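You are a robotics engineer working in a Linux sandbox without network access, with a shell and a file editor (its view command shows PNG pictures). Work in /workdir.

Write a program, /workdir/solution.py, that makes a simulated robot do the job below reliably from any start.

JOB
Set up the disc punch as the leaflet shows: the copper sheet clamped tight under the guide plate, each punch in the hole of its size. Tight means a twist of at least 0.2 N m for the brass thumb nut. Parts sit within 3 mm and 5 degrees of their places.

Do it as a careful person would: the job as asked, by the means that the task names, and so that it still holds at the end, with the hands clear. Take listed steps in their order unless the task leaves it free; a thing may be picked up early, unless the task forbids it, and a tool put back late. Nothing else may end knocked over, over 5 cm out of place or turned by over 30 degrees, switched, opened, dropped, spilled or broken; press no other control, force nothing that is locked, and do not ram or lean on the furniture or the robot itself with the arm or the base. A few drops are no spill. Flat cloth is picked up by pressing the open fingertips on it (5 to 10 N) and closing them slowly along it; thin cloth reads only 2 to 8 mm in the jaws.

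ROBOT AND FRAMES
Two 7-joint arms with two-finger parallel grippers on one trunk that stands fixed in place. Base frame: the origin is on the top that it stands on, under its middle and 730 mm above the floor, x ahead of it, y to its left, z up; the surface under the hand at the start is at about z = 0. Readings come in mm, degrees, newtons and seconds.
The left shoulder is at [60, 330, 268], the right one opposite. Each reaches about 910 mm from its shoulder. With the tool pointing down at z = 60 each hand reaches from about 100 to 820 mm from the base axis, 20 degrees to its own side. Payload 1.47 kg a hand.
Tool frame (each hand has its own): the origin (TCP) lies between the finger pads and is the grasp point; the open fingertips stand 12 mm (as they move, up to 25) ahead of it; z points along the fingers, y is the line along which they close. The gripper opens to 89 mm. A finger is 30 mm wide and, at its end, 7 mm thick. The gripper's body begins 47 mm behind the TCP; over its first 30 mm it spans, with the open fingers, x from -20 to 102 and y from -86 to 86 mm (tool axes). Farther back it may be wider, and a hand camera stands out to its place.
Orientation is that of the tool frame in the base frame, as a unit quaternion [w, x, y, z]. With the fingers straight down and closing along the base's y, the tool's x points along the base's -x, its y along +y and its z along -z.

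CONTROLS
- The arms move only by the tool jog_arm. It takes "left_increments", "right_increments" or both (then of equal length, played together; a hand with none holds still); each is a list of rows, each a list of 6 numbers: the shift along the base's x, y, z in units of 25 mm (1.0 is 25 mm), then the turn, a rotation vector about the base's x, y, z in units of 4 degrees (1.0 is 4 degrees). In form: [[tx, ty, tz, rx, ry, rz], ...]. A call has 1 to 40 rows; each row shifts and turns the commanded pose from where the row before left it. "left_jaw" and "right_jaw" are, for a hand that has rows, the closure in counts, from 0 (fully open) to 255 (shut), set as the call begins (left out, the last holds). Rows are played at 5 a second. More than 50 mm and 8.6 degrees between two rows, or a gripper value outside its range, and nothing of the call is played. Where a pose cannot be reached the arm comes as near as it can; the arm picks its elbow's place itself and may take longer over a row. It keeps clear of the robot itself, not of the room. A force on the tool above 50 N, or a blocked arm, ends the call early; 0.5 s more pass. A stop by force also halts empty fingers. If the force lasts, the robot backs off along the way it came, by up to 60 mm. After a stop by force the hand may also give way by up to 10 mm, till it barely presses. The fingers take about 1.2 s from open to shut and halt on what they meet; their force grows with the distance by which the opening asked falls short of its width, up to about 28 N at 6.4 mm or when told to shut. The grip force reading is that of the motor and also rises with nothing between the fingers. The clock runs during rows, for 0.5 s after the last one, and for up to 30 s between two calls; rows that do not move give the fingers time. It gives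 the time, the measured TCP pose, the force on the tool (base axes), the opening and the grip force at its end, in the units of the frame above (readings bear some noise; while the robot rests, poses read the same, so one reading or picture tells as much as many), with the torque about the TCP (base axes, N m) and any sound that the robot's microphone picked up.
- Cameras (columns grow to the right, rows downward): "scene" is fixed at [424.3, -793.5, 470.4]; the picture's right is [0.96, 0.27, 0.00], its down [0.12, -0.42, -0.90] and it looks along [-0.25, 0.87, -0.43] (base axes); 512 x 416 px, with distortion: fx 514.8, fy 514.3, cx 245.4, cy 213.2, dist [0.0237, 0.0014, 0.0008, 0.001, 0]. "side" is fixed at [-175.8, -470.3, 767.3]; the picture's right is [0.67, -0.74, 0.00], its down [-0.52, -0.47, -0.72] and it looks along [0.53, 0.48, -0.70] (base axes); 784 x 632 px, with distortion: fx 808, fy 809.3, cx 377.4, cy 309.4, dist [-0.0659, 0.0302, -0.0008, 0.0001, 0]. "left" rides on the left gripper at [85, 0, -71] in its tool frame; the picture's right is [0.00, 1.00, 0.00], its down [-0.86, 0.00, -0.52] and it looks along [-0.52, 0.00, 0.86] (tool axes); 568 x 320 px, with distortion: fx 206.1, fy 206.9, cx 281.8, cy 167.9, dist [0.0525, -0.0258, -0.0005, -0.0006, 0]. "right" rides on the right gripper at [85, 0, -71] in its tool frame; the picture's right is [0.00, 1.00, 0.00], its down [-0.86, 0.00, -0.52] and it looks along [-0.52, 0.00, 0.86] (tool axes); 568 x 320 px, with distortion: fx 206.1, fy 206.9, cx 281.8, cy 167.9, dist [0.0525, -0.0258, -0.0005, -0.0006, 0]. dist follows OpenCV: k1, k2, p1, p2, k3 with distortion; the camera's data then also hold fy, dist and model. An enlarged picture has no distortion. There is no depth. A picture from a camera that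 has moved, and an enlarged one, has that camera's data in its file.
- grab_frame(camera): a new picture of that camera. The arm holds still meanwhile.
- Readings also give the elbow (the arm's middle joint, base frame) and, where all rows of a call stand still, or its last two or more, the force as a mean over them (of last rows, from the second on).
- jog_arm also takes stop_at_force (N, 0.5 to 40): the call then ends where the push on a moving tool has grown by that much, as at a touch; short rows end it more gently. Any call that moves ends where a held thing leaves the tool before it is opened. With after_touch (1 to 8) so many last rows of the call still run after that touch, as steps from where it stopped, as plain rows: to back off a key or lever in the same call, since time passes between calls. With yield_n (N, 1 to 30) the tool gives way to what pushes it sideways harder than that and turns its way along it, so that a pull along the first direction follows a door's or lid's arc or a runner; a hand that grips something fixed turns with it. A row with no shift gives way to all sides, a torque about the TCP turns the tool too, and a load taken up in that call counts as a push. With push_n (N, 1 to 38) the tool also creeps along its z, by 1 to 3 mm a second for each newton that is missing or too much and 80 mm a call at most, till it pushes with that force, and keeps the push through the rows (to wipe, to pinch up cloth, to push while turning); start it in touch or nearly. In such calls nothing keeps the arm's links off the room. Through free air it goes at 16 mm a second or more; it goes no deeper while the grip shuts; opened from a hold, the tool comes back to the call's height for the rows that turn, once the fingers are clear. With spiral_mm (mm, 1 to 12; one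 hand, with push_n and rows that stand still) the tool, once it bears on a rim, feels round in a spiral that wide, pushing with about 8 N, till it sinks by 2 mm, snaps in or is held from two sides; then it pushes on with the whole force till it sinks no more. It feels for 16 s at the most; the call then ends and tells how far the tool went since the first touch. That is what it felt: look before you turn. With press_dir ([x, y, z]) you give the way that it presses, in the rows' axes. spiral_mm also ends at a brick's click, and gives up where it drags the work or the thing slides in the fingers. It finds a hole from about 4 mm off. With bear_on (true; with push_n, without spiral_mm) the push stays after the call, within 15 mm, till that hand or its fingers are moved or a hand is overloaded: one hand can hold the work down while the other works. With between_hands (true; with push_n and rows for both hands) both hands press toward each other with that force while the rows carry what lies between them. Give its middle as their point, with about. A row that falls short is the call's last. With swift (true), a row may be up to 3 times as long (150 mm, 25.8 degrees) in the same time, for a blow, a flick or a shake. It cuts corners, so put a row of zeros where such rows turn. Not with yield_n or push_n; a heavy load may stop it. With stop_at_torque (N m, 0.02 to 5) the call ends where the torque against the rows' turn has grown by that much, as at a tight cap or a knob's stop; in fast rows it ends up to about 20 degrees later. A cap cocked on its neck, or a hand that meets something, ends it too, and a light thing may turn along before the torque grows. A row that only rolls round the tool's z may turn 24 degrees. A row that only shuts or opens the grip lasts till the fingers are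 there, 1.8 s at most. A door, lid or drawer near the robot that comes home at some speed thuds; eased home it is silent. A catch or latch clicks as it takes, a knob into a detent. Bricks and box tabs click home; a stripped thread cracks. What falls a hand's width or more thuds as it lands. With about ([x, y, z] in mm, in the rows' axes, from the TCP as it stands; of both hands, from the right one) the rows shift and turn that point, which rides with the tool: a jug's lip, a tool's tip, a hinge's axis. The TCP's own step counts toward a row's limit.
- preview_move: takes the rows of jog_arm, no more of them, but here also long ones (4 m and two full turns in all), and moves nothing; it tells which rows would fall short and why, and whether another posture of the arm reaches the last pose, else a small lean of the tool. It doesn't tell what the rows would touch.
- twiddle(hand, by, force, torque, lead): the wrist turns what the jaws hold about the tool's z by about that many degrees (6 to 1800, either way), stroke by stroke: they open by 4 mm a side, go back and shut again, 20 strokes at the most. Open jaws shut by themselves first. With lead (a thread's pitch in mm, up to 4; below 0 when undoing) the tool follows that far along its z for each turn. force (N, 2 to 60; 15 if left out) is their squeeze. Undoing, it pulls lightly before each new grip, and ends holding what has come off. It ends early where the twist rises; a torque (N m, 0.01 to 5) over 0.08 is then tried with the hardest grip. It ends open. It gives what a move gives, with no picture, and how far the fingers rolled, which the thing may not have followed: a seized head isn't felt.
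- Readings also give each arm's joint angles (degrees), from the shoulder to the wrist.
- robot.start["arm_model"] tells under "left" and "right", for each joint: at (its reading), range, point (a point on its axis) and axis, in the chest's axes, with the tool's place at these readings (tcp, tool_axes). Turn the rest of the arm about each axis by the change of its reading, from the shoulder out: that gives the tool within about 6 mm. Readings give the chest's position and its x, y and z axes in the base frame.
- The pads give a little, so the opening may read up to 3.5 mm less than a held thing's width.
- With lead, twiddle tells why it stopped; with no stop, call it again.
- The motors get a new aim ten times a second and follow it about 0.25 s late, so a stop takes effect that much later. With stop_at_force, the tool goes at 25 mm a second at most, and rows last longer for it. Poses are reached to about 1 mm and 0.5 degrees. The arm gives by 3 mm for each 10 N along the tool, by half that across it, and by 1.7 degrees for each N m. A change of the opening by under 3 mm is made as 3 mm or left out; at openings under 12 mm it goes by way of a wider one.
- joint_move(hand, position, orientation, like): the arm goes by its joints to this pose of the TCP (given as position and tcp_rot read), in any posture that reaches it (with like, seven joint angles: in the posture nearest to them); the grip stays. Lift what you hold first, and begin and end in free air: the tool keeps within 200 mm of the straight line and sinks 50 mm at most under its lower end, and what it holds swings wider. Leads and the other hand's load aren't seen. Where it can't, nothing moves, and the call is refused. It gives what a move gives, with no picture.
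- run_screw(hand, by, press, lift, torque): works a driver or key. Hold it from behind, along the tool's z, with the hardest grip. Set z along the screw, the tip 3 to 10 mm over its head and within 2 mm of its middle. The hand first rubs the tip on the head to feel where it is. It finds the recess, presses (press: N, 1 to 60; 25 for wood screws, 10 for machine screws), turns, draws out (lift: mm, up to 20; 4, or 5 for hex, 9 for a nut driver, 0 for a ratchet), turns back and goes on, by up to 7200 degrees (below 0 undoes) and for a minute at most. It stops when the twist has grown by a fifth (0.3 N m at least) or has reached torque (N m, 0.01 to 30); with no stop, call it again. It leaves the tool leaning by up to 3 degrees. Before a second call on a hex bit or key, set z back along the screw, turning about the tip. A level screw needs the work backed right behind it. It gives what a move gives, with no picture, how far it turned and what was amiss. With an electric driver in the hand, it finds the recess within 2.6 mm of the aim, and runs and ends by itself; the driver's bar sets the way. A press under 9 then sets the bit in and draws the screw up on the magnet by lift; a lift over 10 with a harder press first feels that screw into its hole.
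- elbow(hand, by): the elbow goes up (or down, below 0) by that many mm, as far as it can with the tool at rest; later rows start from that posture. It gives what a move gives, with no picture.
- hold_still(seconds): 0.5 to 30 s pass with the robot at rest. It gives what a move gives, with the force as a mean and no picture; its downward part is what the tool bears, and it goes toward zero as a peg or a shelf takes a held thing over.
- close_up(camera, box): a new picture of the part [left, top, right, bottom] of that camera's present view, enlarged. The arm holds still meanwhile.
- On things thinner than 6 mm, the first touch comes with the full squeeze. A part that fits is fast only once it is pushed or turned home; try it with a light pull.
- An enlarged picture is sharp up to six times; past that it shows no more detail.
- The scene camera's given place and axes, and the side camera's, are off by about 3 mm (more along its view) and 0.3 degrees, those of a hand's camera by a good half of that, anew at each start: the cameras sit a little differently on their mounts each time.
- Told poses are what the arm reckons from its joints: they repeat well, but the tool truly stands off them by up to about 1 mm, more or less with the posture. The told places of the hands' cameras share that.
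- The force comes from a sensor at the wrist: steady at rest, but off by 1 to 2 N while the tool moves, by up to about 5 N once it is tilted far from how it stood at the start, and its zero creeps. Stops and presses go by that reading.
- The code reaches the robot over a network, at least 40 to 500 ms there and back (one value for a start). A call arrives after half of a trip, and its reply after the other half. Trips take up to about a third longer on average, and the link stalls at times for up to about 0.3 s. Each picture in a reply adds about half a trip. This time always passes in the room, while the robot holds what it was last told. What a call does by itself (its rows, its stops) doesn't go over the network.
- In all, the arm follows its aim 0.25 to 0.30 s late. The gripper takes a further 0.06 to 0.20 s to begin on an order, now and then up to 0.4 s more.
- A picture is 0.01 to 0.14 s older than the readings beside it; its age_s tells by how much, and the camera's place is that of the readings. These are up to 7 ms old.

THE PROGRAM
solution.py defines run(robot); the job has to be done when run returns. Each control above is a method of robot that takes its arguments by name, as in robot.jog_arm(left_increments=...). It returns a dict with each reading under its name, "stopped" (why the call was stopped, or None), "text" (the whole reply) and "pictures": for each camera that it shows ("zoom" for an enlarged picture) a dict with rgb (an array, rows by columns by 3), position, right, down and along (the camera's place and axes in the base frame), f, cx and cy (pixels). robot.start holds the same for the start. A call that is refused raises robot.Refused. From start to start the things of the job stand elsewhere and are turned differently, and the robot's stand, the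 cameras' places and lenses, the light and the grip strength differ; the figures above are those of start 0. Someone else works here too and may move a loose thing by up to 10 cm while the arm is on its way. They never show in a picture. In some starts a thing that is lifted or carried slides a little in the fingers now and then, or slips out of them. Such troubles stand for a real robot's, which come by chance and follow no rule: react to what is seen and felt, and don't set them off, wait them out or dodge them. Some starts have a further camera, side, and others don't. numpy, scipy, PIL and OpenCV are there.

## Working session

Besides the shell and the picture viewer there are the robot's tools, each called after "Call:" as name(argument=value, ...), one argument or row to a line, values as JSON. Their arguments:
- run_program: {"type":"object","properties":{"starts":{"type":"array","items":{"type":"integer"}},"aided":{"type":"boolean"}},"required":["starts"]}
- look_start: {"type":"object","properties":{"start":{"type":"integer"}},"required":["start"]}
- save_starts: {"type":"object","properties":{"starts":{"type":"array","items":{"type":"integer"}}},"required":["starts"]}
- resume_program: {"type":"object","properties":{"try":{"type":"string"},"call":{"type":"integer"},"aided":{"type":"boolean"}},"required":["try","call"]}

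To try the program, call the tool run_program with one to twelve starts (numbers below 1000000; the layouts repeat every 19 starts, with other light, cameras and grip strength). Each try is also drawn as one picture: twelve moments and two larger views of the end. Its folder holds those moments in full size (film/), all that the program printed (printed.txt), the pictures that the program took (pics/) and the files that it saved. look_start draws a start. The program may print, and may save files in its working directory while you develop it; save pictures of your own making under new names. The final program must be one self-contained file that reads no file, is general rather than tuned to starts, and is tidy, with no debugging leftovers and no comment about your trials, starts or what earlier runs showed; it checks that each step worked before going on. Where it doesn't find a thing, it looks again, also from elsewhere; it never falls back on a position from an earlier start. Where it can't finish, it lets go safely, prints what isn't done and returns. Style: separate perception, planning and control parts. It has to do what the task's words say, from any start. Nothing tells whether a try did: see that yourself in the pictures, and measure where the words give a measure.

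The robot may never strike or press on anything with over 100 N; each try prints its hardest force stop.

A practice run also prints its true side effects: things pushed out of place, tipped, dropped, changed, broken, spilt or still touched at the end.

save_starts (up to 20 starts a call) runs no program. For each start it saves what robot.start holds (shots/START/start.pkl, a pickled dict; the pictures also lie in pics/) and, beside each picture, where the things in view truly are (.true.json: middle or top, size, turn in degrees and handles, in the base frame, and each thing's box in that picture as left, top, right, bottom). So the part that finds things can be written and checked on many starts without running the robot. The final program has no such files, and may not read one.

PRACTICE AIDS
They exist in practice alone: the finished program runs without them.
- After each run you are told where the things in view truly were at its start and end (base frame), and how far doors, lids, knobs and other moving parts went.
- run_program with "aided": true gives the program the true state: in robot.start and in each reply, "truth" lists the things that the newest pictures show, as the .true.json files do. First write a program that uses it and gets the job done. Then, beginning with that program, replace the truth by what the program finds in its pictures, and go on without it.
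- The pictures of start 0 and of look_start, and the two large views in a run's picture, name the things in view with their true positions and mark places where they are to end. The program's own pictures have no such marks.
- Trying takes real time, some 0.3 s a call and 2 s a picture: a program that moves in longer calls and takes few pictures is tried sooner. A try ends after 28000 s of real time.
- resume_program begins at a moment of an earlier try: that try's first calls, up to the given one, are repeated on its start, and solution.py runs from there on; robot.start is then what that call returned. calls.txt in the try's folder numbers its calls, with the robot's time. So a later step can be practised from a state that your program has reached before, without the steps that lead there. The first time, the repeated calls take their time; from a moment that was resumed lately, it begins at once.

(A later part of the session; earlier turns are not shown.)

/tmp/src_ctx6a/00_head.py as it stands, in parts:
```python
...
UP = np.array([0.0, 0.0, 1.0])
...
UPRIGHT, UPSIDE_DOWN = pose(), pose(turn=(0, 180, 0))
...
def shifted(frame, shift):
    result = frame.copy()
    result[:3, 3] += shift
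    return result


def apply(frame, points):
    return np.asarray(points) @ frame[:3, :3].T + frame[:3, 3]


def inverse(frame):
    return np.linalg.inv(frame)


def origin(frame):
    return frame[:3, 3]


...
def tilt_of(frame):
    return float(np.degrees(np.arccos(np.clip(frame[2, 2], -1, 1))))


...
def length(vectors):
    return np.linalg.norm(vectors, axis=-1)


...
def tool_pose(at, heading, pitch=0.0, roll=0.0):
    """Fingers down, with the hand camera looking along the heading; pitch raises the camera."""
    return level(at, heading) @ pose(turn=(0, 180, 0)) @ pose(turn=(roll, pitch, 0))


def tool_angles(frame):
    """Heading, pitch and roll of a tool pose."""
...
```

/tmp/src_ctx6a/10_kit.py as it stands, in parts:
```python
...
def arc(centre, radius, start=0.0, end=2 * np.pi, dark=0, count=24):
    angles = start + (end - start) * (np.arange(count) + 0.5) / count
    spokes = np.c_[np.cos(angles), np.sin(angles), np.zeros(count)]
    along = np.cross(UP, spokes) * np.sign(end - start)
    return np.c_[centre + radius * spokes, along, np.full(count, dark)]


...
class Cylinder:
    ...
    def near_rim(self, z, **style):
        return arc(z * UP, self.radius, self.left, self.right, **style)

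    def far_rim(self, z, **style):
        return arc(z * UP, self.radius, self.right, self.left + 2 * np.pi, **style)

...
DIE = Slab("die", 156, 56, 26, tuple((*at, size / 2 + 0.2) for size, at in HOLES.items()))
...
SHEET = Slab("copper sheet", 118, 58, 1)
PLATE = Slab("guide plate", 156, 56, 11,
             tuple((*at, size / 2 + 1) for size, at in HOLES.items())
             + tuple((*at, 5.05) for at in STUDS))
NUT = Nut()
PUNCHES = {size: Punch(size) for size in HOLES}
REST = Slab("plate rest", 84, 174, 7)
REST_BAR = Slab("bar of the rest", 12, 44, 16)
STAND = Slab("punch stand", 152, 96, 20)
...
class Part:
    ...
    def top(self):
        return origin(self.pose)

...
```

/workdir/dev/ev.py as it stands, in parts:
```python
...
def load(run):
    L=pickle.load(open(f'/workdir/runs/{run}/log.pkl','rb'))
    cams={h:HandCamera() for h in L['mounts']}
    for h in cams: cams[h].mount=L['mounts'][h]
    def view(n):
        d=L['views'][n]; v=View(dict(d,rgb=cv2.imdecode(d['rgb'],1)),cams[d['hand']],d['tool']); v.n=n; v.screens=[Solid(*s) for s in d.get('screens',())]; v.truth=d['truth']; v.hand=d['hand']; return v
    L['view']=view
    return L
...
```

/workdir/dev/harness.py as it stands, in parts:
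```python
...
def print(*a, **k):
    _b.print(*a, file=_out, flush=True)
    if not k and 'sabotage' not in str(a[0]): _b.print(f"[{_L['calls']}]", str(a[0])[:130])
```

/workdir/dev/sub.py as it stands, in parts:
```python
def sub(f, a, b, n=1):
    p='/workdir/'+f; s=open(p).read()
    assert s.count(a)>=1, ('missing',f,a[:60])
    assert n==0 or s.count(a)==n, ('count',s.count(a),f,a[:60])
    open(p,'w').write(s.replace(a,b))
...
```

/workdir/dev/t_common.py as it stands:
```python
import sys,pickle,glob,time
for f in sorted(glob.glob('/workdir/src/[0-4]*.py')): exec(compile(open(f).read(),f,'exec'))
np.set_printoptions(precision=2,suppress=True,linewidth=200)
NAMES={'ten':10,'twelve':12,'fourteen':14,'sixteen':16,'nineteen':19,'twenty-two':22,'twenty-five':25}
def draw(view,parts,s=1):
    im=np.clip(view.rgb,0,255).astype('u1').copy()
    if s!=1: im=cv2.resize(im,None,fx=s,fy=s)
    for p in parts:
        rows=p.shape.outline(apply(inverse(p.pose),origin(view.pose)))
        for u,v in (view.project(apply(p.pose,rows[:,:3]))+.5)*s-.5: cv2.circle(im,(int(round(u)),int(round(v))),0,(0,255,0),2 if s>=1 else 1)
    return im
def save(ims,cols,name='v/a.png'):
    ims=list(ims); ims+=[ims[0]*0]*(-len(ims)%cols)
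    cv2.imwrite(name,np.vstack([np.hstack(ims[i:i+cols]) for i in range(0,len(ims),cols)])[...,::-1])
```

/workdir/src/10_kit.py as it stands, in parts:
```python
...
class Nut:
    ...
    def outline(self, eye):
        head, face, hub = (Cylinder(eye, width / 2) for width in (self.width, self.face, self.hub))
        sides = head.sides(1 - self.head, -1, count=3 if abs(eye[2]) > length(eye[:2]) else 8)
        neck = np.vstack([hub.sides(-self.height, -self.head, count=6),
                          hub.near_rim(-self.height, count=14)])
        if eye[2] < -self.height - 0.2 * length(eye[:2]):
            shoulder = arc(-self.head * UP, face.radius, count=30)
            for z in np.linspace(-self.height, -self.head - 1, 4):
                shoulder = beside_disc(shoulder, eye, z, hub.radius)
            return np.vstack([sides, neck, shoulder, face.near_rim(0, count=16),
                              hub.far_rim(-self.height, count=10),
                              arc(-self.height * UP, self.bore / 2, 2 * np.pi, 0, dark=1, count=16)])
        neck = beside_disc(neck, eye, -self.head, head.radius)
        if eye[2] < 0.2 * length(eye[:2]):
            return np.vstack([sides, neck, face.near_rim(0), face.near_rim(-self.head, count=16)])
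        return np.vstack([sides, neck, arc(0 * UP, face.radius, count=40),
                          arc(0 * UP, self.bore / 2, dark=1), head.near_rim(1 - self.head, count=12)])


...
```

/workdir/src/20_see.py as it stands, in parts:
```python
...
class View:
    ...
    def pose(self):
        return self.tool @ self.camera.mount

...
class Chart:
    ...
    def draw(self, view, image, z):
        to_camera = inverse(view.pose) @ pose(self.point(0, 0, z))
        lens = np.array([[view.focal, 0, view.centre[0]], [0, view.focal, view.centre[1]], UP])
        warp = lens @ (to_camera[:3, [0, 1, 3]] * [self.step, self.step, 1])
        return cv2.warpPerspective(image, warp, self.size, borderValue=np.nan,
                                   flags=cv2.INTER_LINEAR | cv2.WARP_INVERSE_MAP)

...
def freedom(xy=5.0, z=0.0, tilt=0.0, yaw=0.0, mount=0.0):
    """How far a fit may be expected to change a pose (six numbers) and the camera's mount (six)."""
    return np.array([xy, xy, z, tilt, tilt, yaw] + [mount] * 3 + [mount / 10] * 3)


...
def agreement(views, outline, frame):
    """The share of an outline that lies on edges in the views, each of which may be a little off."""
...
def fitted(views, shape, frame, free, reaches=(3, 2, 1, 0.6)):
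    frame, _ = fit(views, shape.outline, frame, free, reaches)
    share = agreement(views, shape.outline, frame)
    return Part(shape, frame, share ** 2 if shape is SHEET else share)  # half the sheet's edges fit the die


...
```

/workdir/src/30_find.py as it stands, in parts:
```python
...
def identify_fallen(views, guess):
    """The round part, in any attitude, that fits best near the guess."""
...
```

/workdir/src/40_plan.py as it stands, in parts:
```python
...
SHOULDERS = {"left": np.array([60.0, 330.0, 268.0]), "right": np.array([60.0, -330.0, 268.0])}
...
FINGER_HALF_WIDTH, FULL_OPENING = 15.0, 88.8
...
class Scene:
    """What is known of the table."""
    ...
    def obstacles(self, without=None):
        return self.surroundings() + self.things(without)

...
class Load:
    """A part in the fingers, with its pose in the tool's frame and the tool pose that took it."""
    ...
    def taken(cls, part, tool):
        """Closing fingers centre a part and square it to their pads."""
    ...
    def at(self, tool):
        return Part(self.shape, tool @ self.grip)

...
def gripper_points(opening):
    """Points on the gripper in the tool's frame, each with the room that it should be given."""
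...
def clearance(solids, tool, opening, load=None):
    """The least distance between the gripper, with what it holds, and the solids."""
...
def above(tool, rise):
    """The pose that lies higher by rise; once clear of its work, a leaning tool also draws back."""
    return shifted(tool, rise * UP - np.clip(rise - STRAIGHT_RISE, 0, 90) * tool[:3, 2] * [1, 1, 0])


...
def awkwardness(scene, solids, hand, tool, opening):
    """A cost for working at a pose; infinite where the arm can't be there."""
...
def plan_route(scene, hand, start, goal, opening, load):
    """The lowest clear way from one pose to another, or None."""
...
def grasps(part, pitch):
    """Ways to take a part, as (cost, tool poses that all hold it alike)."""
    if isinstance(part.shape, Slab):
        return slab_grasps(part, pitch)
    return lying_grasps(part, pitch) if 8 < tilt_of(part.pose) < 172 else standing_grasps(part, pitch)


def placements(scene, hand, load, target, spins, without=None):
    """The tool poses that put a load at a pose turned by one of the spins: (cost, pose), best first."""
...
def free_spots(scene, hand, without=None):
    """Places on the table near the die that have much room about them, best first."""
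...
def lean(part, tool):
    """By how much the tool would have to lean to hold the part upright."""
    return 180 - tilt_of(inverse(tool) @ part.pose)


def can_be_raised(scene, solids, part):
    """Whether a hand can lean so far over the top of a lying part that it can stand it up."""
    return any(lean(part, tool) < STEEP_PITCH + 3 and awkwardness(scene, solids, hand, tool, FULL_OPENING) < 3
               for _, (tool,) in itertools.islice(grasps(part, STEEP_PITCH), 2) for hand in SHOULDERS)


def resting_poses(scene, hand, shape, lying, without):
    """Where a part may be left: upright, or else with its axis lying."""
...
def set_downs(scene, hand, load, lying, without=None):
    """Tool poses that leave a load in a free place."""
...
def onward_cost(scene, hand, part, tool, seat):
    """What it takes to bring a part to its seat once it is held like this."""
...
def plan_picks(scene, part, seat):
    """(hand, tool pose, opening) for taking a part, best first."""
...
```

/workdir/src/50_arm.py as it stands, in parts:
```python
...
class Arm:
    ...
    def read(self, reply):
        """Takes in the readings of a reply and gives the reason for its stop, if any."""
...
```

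```bash
cd /workdir && cat dev/t_reid.py; cat > dev/t_flip.py <<'E'
exec(open('/workdir/dev/ev.py').read().split("if __name__")[0])
L=load('044_start14')
for e in (16,23,27,32,36,41):
    kind,ns,name,frame,res=L['events'][e]
    vs=[L['view'](n) for n in ns]; g=Part(NUT,frame); r=Part(NUT,res[1])
    f=identify_fallen(vs,g)
    print(e,'res',r.top,round(res[2],2),'fallen',f.top,round(tilt_of(f.pose)),round(f.quality,2))
    for dz in (-17,-13,-10):
        p=fitted(vs,NUT,shifted(UPSIDE_DOWN,r.top+dz*UP),freedom(z=3),(3,2,1.5,1,0.6))
        print('    flipped',dz,p.top,round(p.quality,2),[round(agreement([v,v,v],NUT.outline,p.pose),2) for v in vs],[round(agreement([v,v,v],NUT.outline,r.pose),2) for v in vs])
    if e in(16,23): ims=globals().get('ims',[])+[draw(v,[p],2)[140:520,380:760] for v in vs]
save(ims,3)
E
python dev/t_flip.py
```

```text
"""t_reid.py RUN...: re-runs identify on all odd round events; prints outcome vs truth"""
exec(open('/workdir/dev/t_fall.py').read().split("\nif __name__")[0])
for run in sys.argv[1:]:
    L=load(run); good=[]; bad=[]; miss=[]
    for e,(kind,ns,name,frame,res) in enumerate(L['events']):
        if kind!='identify' or isinstance(SH[name],Slab): continue
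        if res and res[2]>0.66 and tilt_of(res[1])<2: continue
        vs=[L['view'](n) for n in ns]; g=Part(SH[name],frame); p=identify(vs,g) or g
        t=nearest(vs,p.shape,p.middle); ok=t and length(p.middle-t['centre'])<4 and tshape(t)==p.shape
        t2=nearest(vs,p.shape,g.top)
        if ok: good.append(f"{e}:t{tilt_of(p.pose):.0f}:{p.quality:.2f}")
        else:
            bad.append((round(float(p.quality),2),e))
            if t2 and length(g.top-t2['centre'])<40 and t2.get('tilt',0)>5: miss.append(f"{e}:t{t2['tilt']}")
    print(run,'good',' '.join(good),'| bad',sorted(bad)[::-1][:4],len(bad),'| missed',miss,flush=True)
16 res [257.1  21.   17. ] 0.53 fallen [257.1   21.    10.63] 1 0.53
    flipped -17 [257.12  21.08   0.38] 0.48 [np.float64(0.45), np.float64(0.49), np.float64(0.51)] [np.float64(0.41), np.float64(0.44), np.float64(0.38)]
    flipped -13 [257.12  21.09   0.44] 0.48 [np.float64(0.45), np.float64(0.49), np.float64(0.5)] [np.float64(0.41), np.float64(0.44), np.float64(0.38)]
    flipped -10 [257.12  21.1    0.48] 0.48 [np.float64(0.46), np.float64(0.48), np.float64(0.5)] [np.float64(0.41), np.float64(0.44), np.float64(0.38)]
23 res [417.8   18.51  48.8 ] 0.77 fallen [417.78  18.48  48.84] 2 0.82
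    flipped -17 [417.88  18.98  30.43] 0.3 [np.float64(0.3), np.float64(0.29), np.float64(0.31)] [np.float64(0.71), np.float64(0.82), np.float64(0.78)]
    flipped -13 [417.74  18.44  38.58] 0.52 [np.float64(0.49), np.float64(0.54), np.float64(0.53)] [np.float64(0.71), np.float64(0.82), np.float64(0.78)]
    flipped -10 [417.73  18.44  38.61] 0.52 [np.float64(0.48), np.float64(0.53), np.float64(0.53)] [np.float64(0.71), np.float64(0.82), np.float64(0.78)]
27 res [417.67  18.23  48.56] 0.77 fallen [417.65  18.18  48.69] 1 0.82
    flipped -17 [417.87  18.71  29.98] 0.31 [np.float64(0.33), np.float64(0.28), np.float64(0.33)] [np.float64(0.76), np.float64(0.81), np.float64(0.75)]
    flipped -13 [417.67  18.25  38.29] 0.55 [np.float64(0.54), np.float64(0.52), np.float64(0.58)] [np.float64(0.76), np.float64(0.81), np.float64(0.75)]
    flipped -10 [417.67  18.23  38.34] 0.54 [np.float64(0.53), np.float64(0.52), np.float64(0.58)] [np.float64(0.76), np.float64(0.81), np.float64(0.75)]
32 res [418.04  17.3   49.53] 0.78 fallen [418.03  17.29  49.53] 0 0.78
    flipped -17 [418.49  16.84  30.17] 0.36 [np.float64(0.37), np.float64(0.36), np.float64(0.33)] [np.float64(0.74), np.float64(0.79), np.float64(0.81)]
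    flipped -13 [418.07  17.41  39.05] 0.51 [np.float64(0.46), np.float64(0.56), np.float64(0.5)] [np.float64(0.74), np.float64(0.79), np.float64(0.81)]
    flipped -10 [418.04  17.42  39.15] 0.51 [np.float64(0.46), np.float64(0.56), np.float64(0.5)] [np.float64(0.74), np.float64(0.79), np.float64(0.81)]
36 res [418.03  17.23  49.25] 0.78 fallen [418.01  17.23  49.26] 0 0.78
    flipped -17 [418.43  16.72  30.12] 0.36 [np.float64(0.37), np.float64(0.35), np.float64(0.35)] [np.float64(0.72), np.float64(0.82), np.float64(0.8)]
    flipped -13 [418.03  17.33  38.91] 0.51 [np.float64(0.47), np.float64(0.57), np.float64(0.5)] [np.float64(0.72), np.float64(0.82), np.float64(0.8)]
    flipped -10 [418.01  17.35  39.02] 0.52 [np.float64(0.47), np.float64(0.58), np.float64(0.5)] [np.float64(0.72), np.float64(0.82), np.float64(0.8)]
41 res [ 299.09 -328.29   17.  ] 0.84 fallen [ 299.09 -328.27   16.87] 0 0.84
    flipped -17 [ 299.09 -328.32    6.64] 0.36 [np.float64(0.38), np.float64(0.31), np.float64(0.41)] [np.float64(0.76), np.float64(0.87), np.float64(0.89)]
    flipped -13 [ 299.1  -328.31    6.72] 0.37 [np.float64(0.38), np.float64(0.3), np.float64(0.42)] [np.float64(0.76), np.float64(0.87), np.float64(0.89)]
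    flipped -10 [ 299.11 -328.27    6.8 ] 0.36 [np.float64(0.37), np.float64(0.31), np.float64(0.41)] [np.float64(0.76), np.float64(0.87), np.float64(0.89)]
```

View /workdir/v/a.png

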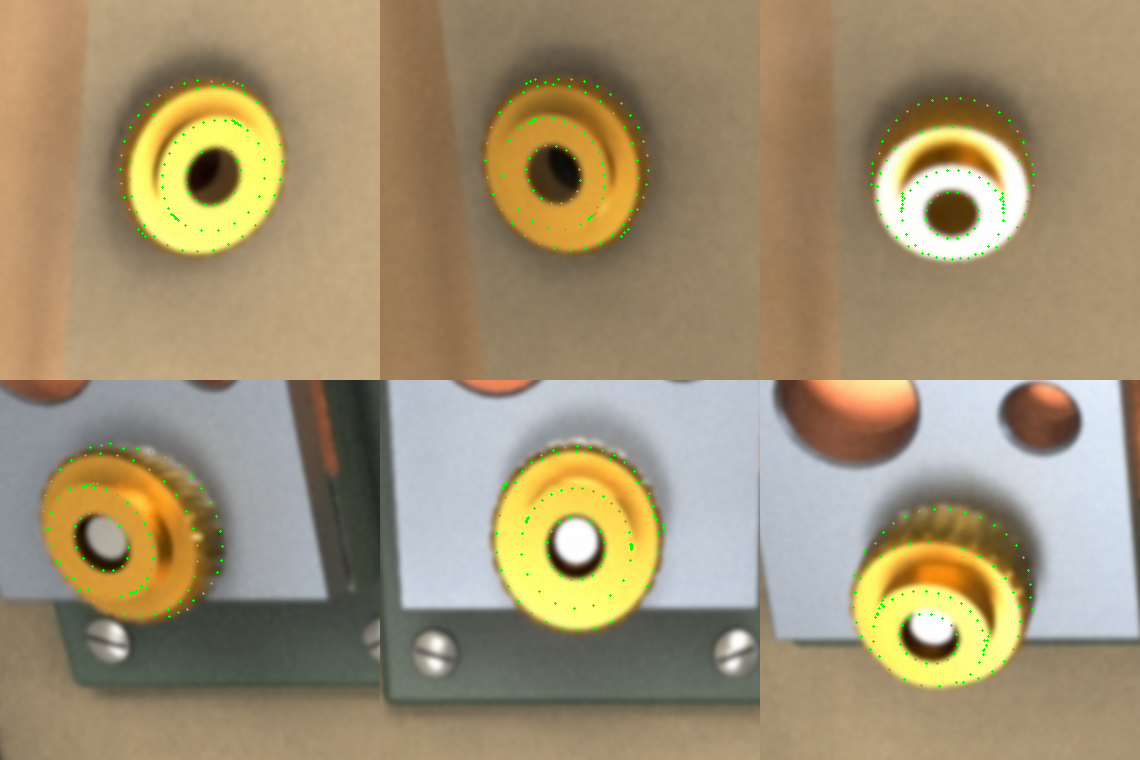

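```bash
cd /workdir && grep -E "SABO|INSTALL|identify|grip |set_down|drag|Setback|FAILED|preview" runs/044_start4/trace.txt | awk -F'[][|]' '$2>=170 && $2<=560' | sed -e 's/err\[.*\] tt/tt/' | cut -c1-150 | uniq -f2 -c | head -60
```

```text
      1 [210|445] identify #14 [372.5  70.   17. ] -> thumb nut [374.2  78.   13. ] yaw-32.4 tilt91.4 q0.63 ttilt90
      1 [220|461] INSTALL thumb nut
      1 [229|475] identify #18 [374.2  78.   13. ] -> thumb nut [374.1  77.5  13. ] yaw-32.2 tilt91.2 q0.64 ttilt90
      1 [244|517] grip True right thumb nut [370.1  72.8  29.9] h-122 p-0 w25.4 f26.5
      1 [252|532] set_down thumb nut [359.3 111.1  13.7] yaw90.6 tilt90.2 q0.00
      1 [265|561] identify #21 [359.3 111.1  13.7] -> thumb nut [360.5 111.   13. ] yaw0.1 tilt92.0 q0.66 ttilt90
      1 [275|583] grip True left thumb nut [360.1 105.2  29.1] h90 p-0 w25.0 f26.1
      1 [283|598] set_down thumb nut [359.  111.1  13.3] yaw-56.2 tilt90.1 q0.00
      1 [292|610] identify #24 [359.  111.1  13.3] -> thumb nut [359.1 112.3  13. ] yaw-0.4 tilt91.6 q0.65 ttilt90
      1 [302|633] grip True left thumb nut [358.8 106.8  29.5] h90 p0 w25.0 f27.0
      1 [310|647] set_down thumb nut [358.8 111.3  13.5] yaw132.0 tilt89.9 q0.00
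      1 [319|660] identify #27 [358.8 111.3  13.5] -> thumb nut [358.7 113.   13. ] yaw-0.9 tilt91.5 q0.64 ttilt90
      1 [327|680] grip True left thumb nut [358.2 107.9  28.1] h90 p-0 w25.0 f27.1
      1 [335|694] set_down thumb nut [359.2 111.6  13.5] yaw177.9 tilt90.0 q0.00
      1 [344|707] identify #30 [359.2 111.6  13.5] -> thumb nut [359.2 113.3  13. ] yaw-0.4 tilt91.6 q0.65 ttilt90
      1 [354|730] grip True left thumb nut [359.  106.7  29.4] h90 p-0 w25.0 f26.8
      1 [362|745] set_down thumb nut [359.7 111.   13.2] yaw12.3 tilt90.0 q0.00
      1 [371|757] identify #33 [359.7 111.   13.2] -> thumb nut [359.9 112.2  13. ] yaw-0.6 tilt91.8 q0.65 ttilt90
      1 [381|780] grip True left thumb nut [358.9 106.9  29.6] h90 p0 w25.4 f26.9
      1 [389|795] set_down thumb nut [359.3 111.1  13.7] yaw-3.7 tilt90.0 q0.00
      1 [398|808] identify #36 [359.3 111.1  13.7] -> thumb nut [359.7 113.6  13. ] yaw-0.9 tilt91.5 q0.65 ttilt90
      1 [408|830] grip True left thumb nut [359.7 108.1  29.3] h90 p-0 w25.0 f26.8
      1 [459|928] identify #38 [360.  107.5   7. ] -> thumb nut [360.1 113.5  13. ] yaw-0.9 tilt91.7 q0.66 ttilt90
      1 [469|944] INSTALL thumb nut
      1 [478|958] identify #42 [360.1 113.5  13. ] -> thumb nut [360.2 113.5  13. ] yaw-1.1 tilt91.6 q0.66 ttilt90
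      1 [488|981] grip True left thumb nut [360.6 107.4  29.6] h90 p-0 w25.0 f26.4
      1 [496|995] set_down thumb nut [359.1 110.7  13.9] yaw24.6 tilt90.0 q0.00
      1 [505|1008] identify #45 [359.1 110.7  13.9] -> thumb nut [359.5 113.2  13. ] yaw-0.5 tilt91.7 q0.67 ttilt90
      1 [512|1027] grip True left thumb nut [359.8 107.3  29.5] h90 p-0 w25.0 f26.2
      1 [520|1041] set_down thumb nut [359.  111.3  13.1] yaw71.7 tilt89.8 q0.00
      1 [529|1054] identify #48 [359.  111.3  13.1] -> thumb nut [359.5 112.5  13. ] yaw-1.1 tilt91.4 q0.64 ttilt90
      1 [539|1077] grip True left thumb nut [359.7 107.4  28.9] h89 p0 w25.0 f27.3
```

```bash
cd /workdir && cat > dev/t_loop.py <<'E'
exec(open('/workdir/dev/ev.py').read().split("if __name__")[0])
SH={s.name:s for s in (DIE,SHEET,PLATE,NUT,REST,REST_BAR,STAND,*PUNCHES.values())}
def scene_at(L,call):
    d=L['snaps'][max(c for c in L['snaps'] if c<=call)]
    P=lambda t: Part(SH[t[0]],np.array(t[1]))
    return Scene(P(d['die']),np.array(d['leaflet']),{SH[k]:[P(p) for p in v] for k,v in d['holders'].items()},[P(p) for p in d['loose']],[P(v) for v in d['done'].values()])
def T(t): return f"{origin(t).round()} h{tool_angles(t)[0]:.0f} p{tool_angles(t)[1]:.0f}"
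if __name__=='__main__':
    L=load(sys.argv[1]); sc=scene_at(L,int(sys.argv[2])); res=L['events'][int(sys.argv[3])][4]
    part=Part(SH[res[0]],res[1]); sc.loose=[p for p in sc.loose if length(p.middle-part.middle)>25]+[part]
    print([(p.shape.name,p.top.round()) for p in sc.loose+sc.fitted], sc.die.top)
    seat=sc.die.pose@pose((66,0,36.5))
    for h,t,o in itertools.islice(plan_picks(sc,part,seat),8):
        print(h,T(t),o,'lean',round(lean(part,t)),'awk',awkwardness(sc,sc.obstacles(part),h,t,o),'on',onward_cost(sc,h,part,t,seat))
    print('raisable',can_be_raised(sc,sc.obstacles(part),part))
    for pitch in (45,55):
      for _,(t,) in itertools.islice(grasps(part,pitch),2):
        for h in SHOULDERS: print(h,T(t),'lean',round(lean(part,t)),[awkwardness(sc,sc.obstacles(part),h,t,o) for o in (FULL_OPENING,part.shape.width+18,part.shape.width+7)],onward_cost(sc,h,part,t,seat))
E
python dev/t_loop.py 044_start4 470 42
```

```text
[('thumb nut', array([ 133., -107.,   16.])), ('16 mm punch', array([173.,  55.,  59.])), ('12 mm punch', array([ 310., -342.,   64.])), ('14 mm punch', array([ 303., -306.,   65.])), ('10 mm punch', array([ 297., -271.,   65.])), ('19 mm punch', array([401., -65.,  59.])), ('22 mm punch', array([104., -28.,  58.])), ('25 mm punch', array([ 197., -125.,   58.])), ('thumb nut', array([360., 114.,  13.])), ('copper sheet', array([319., -49.,  27.])), ('guide plate', array([318., -48.,  38.]))] [318.83 -48.76  26.  ]
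left [360. 109.  29.] h89 p0 44.0 lean 92 awk 0.41222125078363403 on 30.163942799434533
right [360. 109.  29.] h-91 p0 44.0 lean 92 awk 0.4395199060515757 on 30.16394279943453
left [360. 109.  29.] h-91 p0 44.0 lean 92 awk 1.2449151670185499 on 30.16394279943453
left [360. 109.  35.] h89 p0 44.0 lean 92 awk 0.41222125078363403 on 30.163942799434533
right [360. 109.  35.] h-91 p0 44.0 lean 92 awk 0.4410028082264467 on 30.16394279943453
right [360. 109.  29.] h89 p0 44.0 lean 92 awk 2.0574609230431227 on 30.163942799434533
left [360. 109.  35.] h-91 p0 44.0 lean 92 awk 1.2449151670185499 on 30.16394279943453
left [360. 105.  32.] h179 p0 35.0 lean 92 awk 0.46943012928972216 on 30.163942799434533
raisable True
left [360. 118.  33.] h89 p45 lean 47 [np.float64(1.9289404170716276), np.float64(1.6664792204982086), np.float64(1.6664792204982086)] 34.33605720056547
right [360. 118.  33.] h89 p45 lean 47 [inf, inf, inf] 34.33605720056547
left [360.  99.  33.] h-91 p45 lean 137 [inf, inf, inf] 34.66394279943454
right [360.  99.  33.] h-91 p45 lean 137 [inf, inf, inf] 34.66394279943454
left [360. 120.  31.] h89 p55 lean 37 [np.float64(2.8353527970592114), np.float64(2.7988970442178527), np.float64(2.7988970442178527)] 35.33605720056547
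right [360. 120.  31.] h89 p55 lean 37 [inf, inf, inf] 35.33605720056547
left [360.  97.  31.] h-91 p55 lean 147 [inf, inf, inf] 35.66394279943453
right [360.  97.  31.] h-91 p55 lean 147 [inf, inf, inf] 35.66394279943453
```

```bash
cd /workdir && cat > dev/t_x.py <<'E'
__name__='x'
exec(open('/workdir/dev/t_loop.py').read())
L=load('044_start4'); sc=scene_at(L,470); res=L['events'][42][4]
part=Part(SH[res[0]],res[1]); sc.loose=[p for p in sc.loose if length(p.middle-part.middle)>25]+[part]
print(free_spots(sc,'left',part))
for pitch in (-35,55):
  for c,(t,) in itertools.islice(grasps(part,pitch),4):
    if lean(part,t)>90: continue
    load_=Load.taken(part,t)
    loc=gripper_points(31)
    print(pitch,T(t),lean(part,t),'pick table room',(apply(t,loc[:,:3])[:,2]-loc[:,3]).min(),[awkwardness(sc,sc.obstacles(part),h,t,33) for h in SHOULDERS])
    for target in list(resting_poses(sc,'left',NUT,False,part))[:2]:
        tool=target@inverse(load_.grip)
        r=apply(tool,loc[:,:3])[:,2]-loc[:,3]
        print('   ',T(tool),'table room',r.min(),loc[r.argmin()],len(placements(sc,'left',load_,target,range(0,360,15),part)))
E
python dev/t_x.py
```

```text
[array([198.83, -28.76,   0.  ]), array([ 138.83, -208.76,    0.  ]), array([358.83, 111.24,   0.  ]), array([378.83, 191.24,   0.  ]), array([ 198.83, -208.76,    0.  ])]
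-35 [360. 115.  33.] h-91 p-35 56.6394279943453 pick table room 4.3834718073861545 [0.4182166304907849, np.float64(1.8384527533922363)]
    [219. -29.  18.] h0 p57 table room -8.16806379155442 [-15.    15.5   24.82   0.  ] 0
    [ 159. -209.   18.] h0 p57 table room -8.16806379155442 [-15.    15.5   24.82   0.  ] 0
-35 [360. 115.  39.] h-91 p-35 56.6394279943453 pick table room 10.383471807386154 [0.42226889565021797, np.float64(1.8393451191398547)]
    [225. -29.  18.] h0 p57 table room -8.339720864023995 [-15.    15.5   24.82   0.  ] 0
    [ 165. -209.   18.] h0 p57 table room -8.339720864023995 [-15.    15.5   24.82   0.  ] 0
55 [360. 120.  31.] h89 p55 36.63942799434531 pick table room 4.309799125004769 [np.float64(2.7988970442178527), inf]
    [181. -29.  23.] h0 p-37 table room -5.405108030516519 [15.   15.5  24.82  0.  ] 0
    [ 121. -209.   23.] h0 p-37 table room -5.405108030516519 [15.   15.5  24.82  0.  ] 0
55 [360. 120.  37.] h89 p55 36.63942799434531 pick table room 10.30979912500477 [np.float64(2.271091465054746), inf]
    [175. -29.  23.] h0 p-37 table room -5.576765102986091 [15.   15.5  24.82  0.  ] 0
    [ 115. -209.   23.] h0 p-37 table room -5.576765102986091 [15.   15.5  24.82  0.  ] 0
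```

```bash
cd /workdir && grep -E "SABO|INSTALL|identify|grip |set_down|drag|Setback|FAILED|preview" runs/044_start4/trace.txt | awk -F'[][|]' '$2>=1290' | sed -e 's/err\[.*\] tt/tt/' | cut -c1-150 | uniq -f2 -c | head -24; echo; grep -E "SABO|INSTALL|identify|grip |set_down|drag|Setback|FAILED|preview" runs/044_start14/trace.txt | awk -F'[][|]' '$2>=820' | sed -e 's/err\[.*\] tt/tt/' | cut -c1-130 | uniq -f2 -c | head -50
```

```text
      1 [1290|2586] grip True right 10 mm punch [ 290.  -272.8   60.7] h-166 p-0 w10.1 f27.3
      1 [1293|2592] SABOTAGE 10 mm punch route 12/19 [ 323.7 -102.5  164.7] h165 p-0
      1 [1340|2676] identify #141 [ 390.  -152.5   10. ] -> 10 mm punch [ 394.1 -147.5    5. ] yaw-36.3 tilt91.1 q0.72 ttilt90
      1 [1350|2697] INSTALL 10 mm punch
      1 [1359|2708] identify #153 [ 394.1 -147.5    5. ] -> 10 mm punch [ 394.2 -147.2    5. ] yaw-35.9 tilt90.4 q0.71 ttilt90
      1 [1370|2750] grip True right 10 mm punch [ 382.7 -161.9   25.1] h-126 p-0 w10.1 f27.0
      1 [1378|2765] set_down 10 mm punch [ 394.7 -147.7    5. ] yaw31.4 tilt90.4 q0.00
      1 [1387|2778] identify #156 [ 394.7 -147.7    5. ] -> 10 mm punch [ 395.3 -147.5    6.1] yaw-35.7 tilt89.0 q0.71 ttilt90
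      1 [1397|2805] grip True right 10 mm punch [ 383.5 -162.8   26.2] h-127 p0 w10.1 f27.1
      1 [1405|2820] set_down 10 mm punch [ 395.5 -147.     6.2] yaw-115.1 tilt89.0 q0.00
      1 [1414|2832] identify #159 [ 395.5 -147.     6.2] -> 10 mm punch [ 395.6 -147.2    5.9] yaw-36.1 tilt89.1 q0.72 ttilt90
      1 [1421|2856] grip True right 10 mm punch [ 385.1 -161.6   26.6] h-127 p0 w10.1 f26.8
      1 [1470|2948] identify #161 [157.5  90.   10. ] -> 10 mm punch [160.2  82.9   5. ] yaw36.8 tilt91.2 q0.56 ttilt90
      1 [1479|2962] identify #162 [ 52.5  20.  105. ] -> None 
      1 [1488|2979] identify #163 [-42.5  50.   25. ] -> None 
      1 [1497|2996] identify #164 [ 82.5 255.   10. ] -> None 

      1 [826|1503] identify #85 [ 516.5 -260.4   60.4] -> 16 mm punch [ 516.7 -260.6   60. ] yaw0.0 tilt0.0 q0.64 ttilt0
      1 [834|1520] grip True right 16 mm punch [ 509.6 -261.1   64. ] h-172 p-0 w16.1 f26.9
      1 [837|1525] SABOTAGE 16 mm punch route 3/15 [ 502.5 -242.6  172.9] h-173 p0
      1 [889|1620] identify #87 [ 512.5 -190.    25. ] -> 16 mm punch [ 528. -184.    8.] yaw-40.0 tilt90.9 q0.62 ttilt90
      1 [898|1636] identify #88 [390.  15.  60.] -> 10 mm punch [392.9  41.2  18.9] yaw14.2 tilt83.6 q0.48 ttilt0
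      1 [911|1673] identify #89 [472.5 222.5 -10. ] -> None 
      1 [923|1701] identify #90 [ 107.5 -410.    -5. ] -> None 
      1 [932|1716] identify #91 [ 390. -115.   75.] -> None 
      1 [941|1735] identify #92 [ 390. -130.   40.] -> 25 mm punch [ 407.7 -144.    21.7] yaw-0.5 tilt81.0 q0.48 ttilt0
      1 [951|1758] INSTALL 16 mm punch
      1 [960|1771] identify #101 [ 528. -184.    8.] -> 16 mm punch [ 528.2 -184.1    8. ] yaw-41.4 tilt92.0 q0.61 ttilt90
      1 [971|1806] grip True right 16 mm punch [ 497.6 -221.    26.1] h51 p-0 w16.1 f27.4
      1 [979|1821] set_down 16 mm punch [ 527.9 -184.5    8.1] yaw-127.8 tilt92.1 q0.00
      1 [988|1837] identify #104 [ 527.9 -184.5    8.1] -> 16 mm punch [ 528.4 -183.3    8. ] yaw-134.5 tilt91.5 q0.59 ttilt90
      1 [999|1871] grip True right 16 mm punch [ 498.  -220.8   26.2] h51 p-0 w16.1 f26.3
      1 [1007|1884] set_down 16 mm punch [ 527.9 -182.9    8. ] yaw-146.9 tilt91.5 q0.00
      1 [1016|1900] identify #107 [ 527.9 -182.9    8. ] -> 16 mm punch [ 527.6 -182.1    8. ] yaw-158.4 tilt91.2 q0.58 ttilt90
      1 [1027|1934] grip True right 16 mm punch [ 497.4 -219.    26.3] h51 p0 w15.6 f26.8
      1 [1035|1948] set_down 16 mm punch [ 528.3 -181.5    7.4] yaw-136.3 tilt91.2 q0.00
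      1 [1044|1964] identify #110 [ 528.3 -181.5    7.4] -> 14 mm punch [ 529.1 -181.7    7.6] yaw63.3 tilt89.5 q0.59 ttilt0
      1 [1102|2059] identify #111 [ 402.5 -135.    30. ] -> 10 mm punch [ 383.1 -105.3   22. ] yaw83.9 tilt87.9 q0.55 ttilt0
      1 [1115|2099] identify #112 [ 492.5 -215.    15. ] -> 16 mm punch [ 528.9 -181.8    8. ] yaw-40.4 tilt91.2 q0.62 ttilt90
      1 [1124|2114] identify #113 [ 477.5 -147.5   10. ] -> None 
      1 [1133|2130] identify #114 [495.  -77.5 100. ] -> None 
      1 [1142|2146] identify #115 [417.5 -90.  105. ] -> 14 mm punch [421.  -75.3  86.2] yaw10.7 tilt53.0 q0.49 ttilt0
      1 [1151|2164] identify #116 [390.  -82.5 105. ] -> None 
      1 [1160|2182] identify #118 [ 528.9 -181.8    8. ] -> 14 mm punch [ 529.2 -181.6    7.5] yaw-40.9 tilt89.5 q0.57 ttilt0
      1 [1220|2282] identify #119 [ 505. -200.   10.] -> 16 mm punch [ 529.2 -181.9    8. ] yaw-41.1 tilt91.6 q0.61 ttilt90
      1 [1229|2298] identify #120 [ 525. -185.   10.] -> None 
      1 [1238|2313] identify #121 [407.5 -22.5 -10. ] -> None 
      1 [1247|2338] identify #122 [ 622.5 -380.   -10. ] -> None 
      1 [1256|2351] identify #123 [417.5 -77.5 100. ] -> 19 mm punch [423.4 -76.5  85.9] yaw8.2 tilt52.3 q0.46 ttilt0
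      1 [1265|2374] identify #124 [ 470. -420.   10.] -> None 
      1 [1274|2388] identify #126 [ 529.2 -181.9    8. ] -> 16 mm punch [ 528.7 -181.5    8. ] yaw-40.6 tilt91.3 q0.57 ttilt90
      1 [1285|2421] grip True right 16 mm punch [ 497.5 -219.1   26.2] h50 p-0 w15.6 f27.7
      1 [1293|2435] set_down 16 mm punch [ 529.8 -181.3    7.8] yaw-109.0 tilt91.1 q0.00
      1 [1302|2451] identify #129 [ 529.8 -181.3    7.8] -> 16 mm punch [ 530.2 -181.9    8. ] yaw-121.4 tilt91.8 q0.60 ttilt90
      1 [1313|2485] grip True right 16 mm punch [ 499.2 -217.9   25.8] h50 p-0 w15.6 f26.9
      1 [1321|2500] set_down 16 mm punch [ 530.1 -180.9    7.9] yaw-129.9 tilt91.9 q0.00
      1 [1330|2516] identify #132 [ 530.1 -180.9    7.9] -> 14 mm punch [ 530.4 -180.3    7.5] yaw57.2 tilt89.5 q0.56 ttilt0
      1 [1387|2608] identify #133 [440.   22.5  55. ] -> None 
      1 [1396|2625] identify #134 [460. -35. 105.] -> None 
      1 [1409|2658] identify #135 [ 522.5 -187.5   15. ] -> None 
      1 [1418|2673] identify #136 [390. -20. 105.] -> None 
      1 [1427|2689] identify #137 [390.  -62.5 105. ] -> None 
      1 [1436|2705] identify #138 [462.5 -72.5 105. ] -> None 
      1 [1496|2807] identify #140 [ 607.5 -520.     5. ] -> None 
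```

```bash
cd /workdir && cat > dev/t_x.py <<'E'
__name__='x'
exec(open('/workdir/dev/t_loop.py').read())
for run,call,e,tool in (('044_start4',1352,153,tool_pose((382.7,-161.9,25.1),-126)),('044_start14',955,101,tool_pose((497.6,-221,26.1),51))):
    L=load(run); sc=scene_at(L,call); res=L['events'][e][4]
    part=Part(SH[res[0]],res[1]); sc.loose=[p for p in sc.loose if length(p.middle-part.middle)>25]
    print(sc.die.top, origin(sc.leaflet),free_spots(sc,'right'))
    ld=Load.taken(part,tool); st=above(tool,30)
    ts=list(itertools.islice(set_downs(sc,'right',ld,True),5))
    print(len(ts),[ (T(t),plan_route(sc,'right',st,shifted(t,30*UP),ld.width,ld) is not None) for t in ts])
    solids=sc.obstacles()
    for target in resting_poses(sc,'right',ld.shape,True,None):
        pl=placements(sc,'right',ld,target,range(0,360,15))
        print(origin(target),len(pl),sum(clearance(solids, shifted(t, 4 * UP), ld.width + 18, ld) > 3 for _,t in pl),sum(can_be_raised(sc,solids,ld.at(t)) for _,t in pl))
E
python dev/t_x.py
```

```text
[318.83 -48.76  26.  ] [435.95 -32.14   0.  ] [array([158.83,  31.24,   0.  ]), array([158.83, -28.76,   0.  ]), array([158.83, -88.76,   0.  ]), array([ 198.83, -128.76,    0.  ]), array([138.83,  91.24,   0.  ])]
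0 []
[158.83  31.24   5.  ] 0 0 0
[158.83  31.24   5.  ] 0 0 0
[158.83 -28.76   5.  ] 0 0 0
[158.83 -28.76   5.  ] 0 0 0
[158.83 -88.76   5.  ] 0 0 0
[158.83 -88.76   5.  ] 0 0 0
[ 198.83 -128.76    5.  ] 0 0 0
[ 198.83 -128.76    5.  ] 0 0 0
[138.83  91.24   5.  ] 0 0 0
[138.83  91.24   5.  ] 0 0 0
[418.   -48.56  26.  ] [479.03  39.05   0.  ] [array([198.  ,  11.44,   0.  ]), array([258.  ,  -8.56,   0.  ]), array([258.  , -68.56,   0.  ]), array([178.  ,  71.44,   0.  ]), array([238.  ,  51.44,   0.  ])]
0 []
[198.    11.44   8.  ] 0 0 0
[198.    11.44   8.  ] 0 0 0
[258.    -8.56   8.  ] 0 0 0
[258.    -8.56   8.  ] 0 0 0
[258.   -68.56   8.  ] 0 0 0
[258.   -68.56   8.  ] 0 0 0
[178.    71.44   8.  ] 0 0 0
[178.    71.44   8.  ] 0 0 0
[238.    51.44   8.  ] 0 0 0
[238.    51.44   8.  ] 0 0 0
```

```bash
cd /workdir && awk -F'[][|]' '$2>=835 && $2<=945' runs/044_start4/trace.txt | sed -e 's/err\[.*\] tt/tt/' | cut -c1-190 | head -20; sed -n 848,868p runs/044_start4/calls.txt | cut -c1-120; grep count_parts runs/044_start4/trace.txt | cut -c1-150 | tail -7
```

```text
[840|1678] identify #86 [159.  -68.7   8.8] -> 19 mm punch [159.4 -68.    9.9] yaw43.9 tilt89.7 q0.75 ttilt90
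[844|1699] follow_up #87 d[-0.8  0.3 -0.3] q0.75 ttilt90
[850|1711] grip True right 19 mm punch [150.7 -59.5  29.9] h134 p-35 w18.7 f27.1
[852|1713]   preview : row 5, 6, 7, 8 (row 5: the arm would meet the robot's body; short by 3.0 mm and 20.0 degrees; another posture of the a
[853|1713]   preview : row 6, 7, 8, 9 (row 6: the arm would meet the robot's body; short by 1.0 mm and 11.0 degrees; another posture of the a
[856|1724] grip_seen #88 [20.8 -0.   9.9] d[-0.1 -0.1 -0.1] turn-0.0 q0.89 ttilt1
[858|1729] touch gap 6.6 [0.2, 0.9, 0.6] was [0.1, 0.7, -0.9] stopped in row 13 (rig
[860|1733] set_down 19 mm punch [158.2 -68.8  58.7] yaw-149.9 tilt0.3 q0.00
[861|1733]   preview : row 2, 3 (row 2: joint 4 at its end (1 is at the shoulder); short by 61.0 mm and 30.0 degrees; another posture of the 
[862|1733]   preview : row 2, 3, 4, 5 (row 2: joint 4 at its end (1 is at the shoulder); short by 53.0 mm and 17.0 degrees; another posture o
[863|1733]   preview : row 1, 2, 3, 4 (row 1: the arm would meet the robot's body; short by 47.0 mm and 7.0 degrees; another posture of the a
[864|1733]   preview : row 2, 3, 4, 5, 6, 7, 8, 9, 10 (row 2: joint 4 at its end (1 is at the shoulder); short by 44.0 mm and 7.0 degrees; an
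[865|1733]   preview : row 1, 2, 3, 4, 5, 6, 7 (row 1: joint 4 at its end (1 is at the shoulder); short by 62.0 mm and 6.0 degrees; another p
[866|1733]   preview : row 1, 2, 3, 4, 5, 6, 7 (row 1: joint 4 at its end (1 is at the shoulder); short by 42.0 mm and 3.0 degrees; another p
[867|1733]   preview : row 1, 2, 3, 4, 5 (row 1: joint 4 at its end (1 is at the shoulder); short by 46.0 mm and 5.0 degrees; another posture
[868|1733]   preview : row 1, 2, 3, 4, 5, 6 (row 1: joint 4 at its end (1 is at the shoulder); short by 43.0 mm and 4.0 degrees; another post
[869|1733]   preview : row 1, 2, 3, 4 (row 1: joint 4 at its end (1 is at the shoulder); short by 49.0 mm and 7.0 degrees; another posture of
[870|1733]   preview : row 1, 2, 3, 4, 5, 6, 7, 8, 9 (row 1: the arm would meet the robot's body; short by 54.0 mm and 6.0 degrees; another p
[891|1783]   elbow {} [190.2, 35.1, 330.5]   
[904|1808] identify #89 [-90.   27.5 105. ] -> None 
848 1705.4 s jog_arm
849 1708.7 s jog_arm
850 1711.0 s jog_arm
851 1712.9 s jog_arm
852 1713.4 s preview_move
853 1713.8 s preview_move
854 1714.1 s preview_move
855 1723.6 s jog_arm
856 1723.9 s close_up
857 1725.8 s jog_arm
858 1729.3 s jog_arm
859 1731.2 s jog_arm
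860 1733.2 s jog_arm
861 1733.6 s preview_move
862 1733.9 s preview_move
863 1734.3 s preview_move
864 1734.7 s preview_move
865 1735.0 s preview_move
866 1735.4 s preview_move
867 1735.8 s preview_move
868 1736.1 s preview_move
[210|445] count_parts #15 thumb:0.76 16 mm:0.80 14 mm:0.74 10 mm:0.74 12 mm:0.74 19 mm:0.74 22 mm:0.70 25 mm:0.69 thumb:0.63 missing []
[459|928] count_parts #39 thumb:0.72 16 mm:0.77 12 mm:0.75 14 mm:0.75 10 mm:0.74 19 mm:0.72 22 mm:0.69 25 mm:0.66 thumb:0.66 missing []
[580|1148] count_parts #50 thumb:0.79 thumb:0.54 16 mm:0.77 14 mm:0.76 12 mm:0.75 19 mm:0.74 10 mm:0.73 22 mm:0.72 25 mm:0.70 missing []
[796|1577] count_parts #77 16 mm:0.80 14 mm:0.75 12 mm:0.75 10 mm:0.73 19 mm:0.64 missing []
[1057|2111] count_parts #107 19 mm:0.85 16 mm:0.82 missing ['14 mm punch', '12 mm punch', '10 mm punch']
[1161|2317] count_parts #116 12 mm:0.76 14 mm:0.75 10 mm:0.70 16 mm:0.79 missing []
[1340|2676] count_parts #142 10 mm:0.72 missing []
```

```bash
cd /workdir && cat dev/sub.py && cat > /tmp/e1.py <<'E'
exec(open('/workdir/dev/sub.py').read())
# 1 nut outline, hub up
sub(K,'''            return np.vstack([sides, neck, shoulder, face.near_rim(0, count=16),
                              hub.far_rim(-self.height, count=10),
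                              arc(-self.height * UP, self.bore / 2, 2 * np.pi, 0, dark=1, count=16)])''',
'''            return np.vstack([sides, neck[::2], shoulder, face.near_rim(0, count=8),
                              arc(-self.height * UP, self.bore / 2, 2 * np.pi, 0, dark=1)])''')
sub(K,'shoulder = arc(-self.head * UP, face.radius, count=30)','shoulder = arc(-self.head * UP, face.radius, count=40)')
E
python /tmp/e1.py && python dev/t_flip.py | sed -e 's/np.float64//g' | cut -c1-150
```

```text
def sub(f, a, b, n=1):
    p='/workdir/'+f; s=open(p).read()
    assert s.count(a)>=1, ('missing',f,a[:60])
    assert n==0 or s.count(a)==n, ('count',s.count(a),f,a[:60])
    open(p,'w').write(s.replace(a,b))
def between(f,a,b,new):
    s=open('/workdir/'+f).read(); i=s.index(a); j=s.index(b,i) if b else len(s)
    open('/workdir/'+f,'w').write(s[:i]+new+s[j:])
K,S,F,P,A,J=['src/'+n+'.py' for n in '10_kit 20_see 30_find 40_plan 50_arm 60_job'.split()]; H='dev/harness.py'; G='src/00_head.py'
16 res [257.1  21.   17. ] 0.53 fallen [257.09  20.71   0.27] 179 0.7
    flipped -17 [257.11  21.02   0.33] 0.68 [(0.67), (0.72), (0.65)] [(0.41), (0.44), (0.38)]
    flipped -13 [257.11  21.03   0.37] 0.68 [(0.68), (0.72), (0.65)] [(0.41), (0.44), (0.38)]
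    flipped -10 [257.11  21.03   0.4 ] 0.68 [(0.68), (0.72), (0.65)] [(0.41), (0.44), (0.38)]
23 res [417.8   18.51  48.8 ] 0.77 fallen [418.05  18.87  38.55] 177 0.72
    flipped -17 [417.84  18.62  36.24] 0.48 [(0.31), (0.74), (0.39)] [(0.71), (0.82), (0.78)]
    flipped -13 [417.77  18.47  38.52] 0.65 [(0.58), (0.74), (0.63)] [(0.71), (0.82), (0.78)]
    flipped -10 [417.76  18.45  38.48] 0.69 [(0.62), (0.77), (0.7)] [(0.71), (0.82), (0.78)]
27 res [417.67  18.23  48.56] 0.77 fallen [417.65  18.18  48.69] 1 0.82
    flipped -17 [417.79  18.5   34.93] 0.48 [(0.34), (0.65), (0.43)] [(0.76), (0.81), (0.75)]
    flipped -13 [417.68  18.24  38.29] 0.73 [(0.7), (0.77), (0.73)] [(0.76), (0.81), (0.75)]
    flipped -10 [417.68  18.23  38.32] 0.73 [(0.69), (0.77), (0.72)] [(0.76), (0.81), (0.75)]
32 res [418.04  17.3   49.53] 0.78 fallen [418.03  17.28  49.52] 0 0.78
    flipped -17 [418.34  16.64  30.45] 0.36 [(0.3), (0.5), (0.29)] [(0.74), (0.79), (0.81)]
    flipped -13 [418.06  17.36  38.96] 0.64 [(0.56), (0.76), (0.61)] [(0.74), (0.79), (0.81)]
    flipped -10 [418.05  17.37  39.03] 0.64 [(0.55), (0.76), (0.61)] [(0.74), (0.79), (0.81)]
36 res [418.03  17.23  49.25] 0.78 fallen [418.01  17.23  49.26] 0 0.78
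    flipped -17 [418.22  16.53  31.9 ] 0.37 [(0.3), (0.57), (0.22)] [(0.72), (0.82), (0.8)]
    flipped -13 [418.04  17.25  38.72] 0.65 [(0.55), (0.77), (0.61)] [(0.72), (0.82), (0.8)]
    flipped -10 [418.03  17.27  38.79] 0.64 [(0.55), (0.77), (0.61)] [(0.72), (0.82), (0.8)]
41 res [ 299.09 -328.29   17.  ] 0.84 fallen [ 299.09 -328.27   16.87] 0 0.84
    flipped -17 [ 299.   -328.49   -0.28] 0.39 [(0.44), (0.37), (0.36)] [(0.76), (0.87), (0.89)]
    flipped -13 [ 299.1  -328.25    6.84] 0.49 [(0.51), (0.47), (0.49)] [(0.76), (0.87), (0.89)]
    flipped -10 [ 299.11 -328.23    6.9 ] 0.49 [(0.51), (0.48), (0.49)] [(0.76), (0.87), (0.89)]
```

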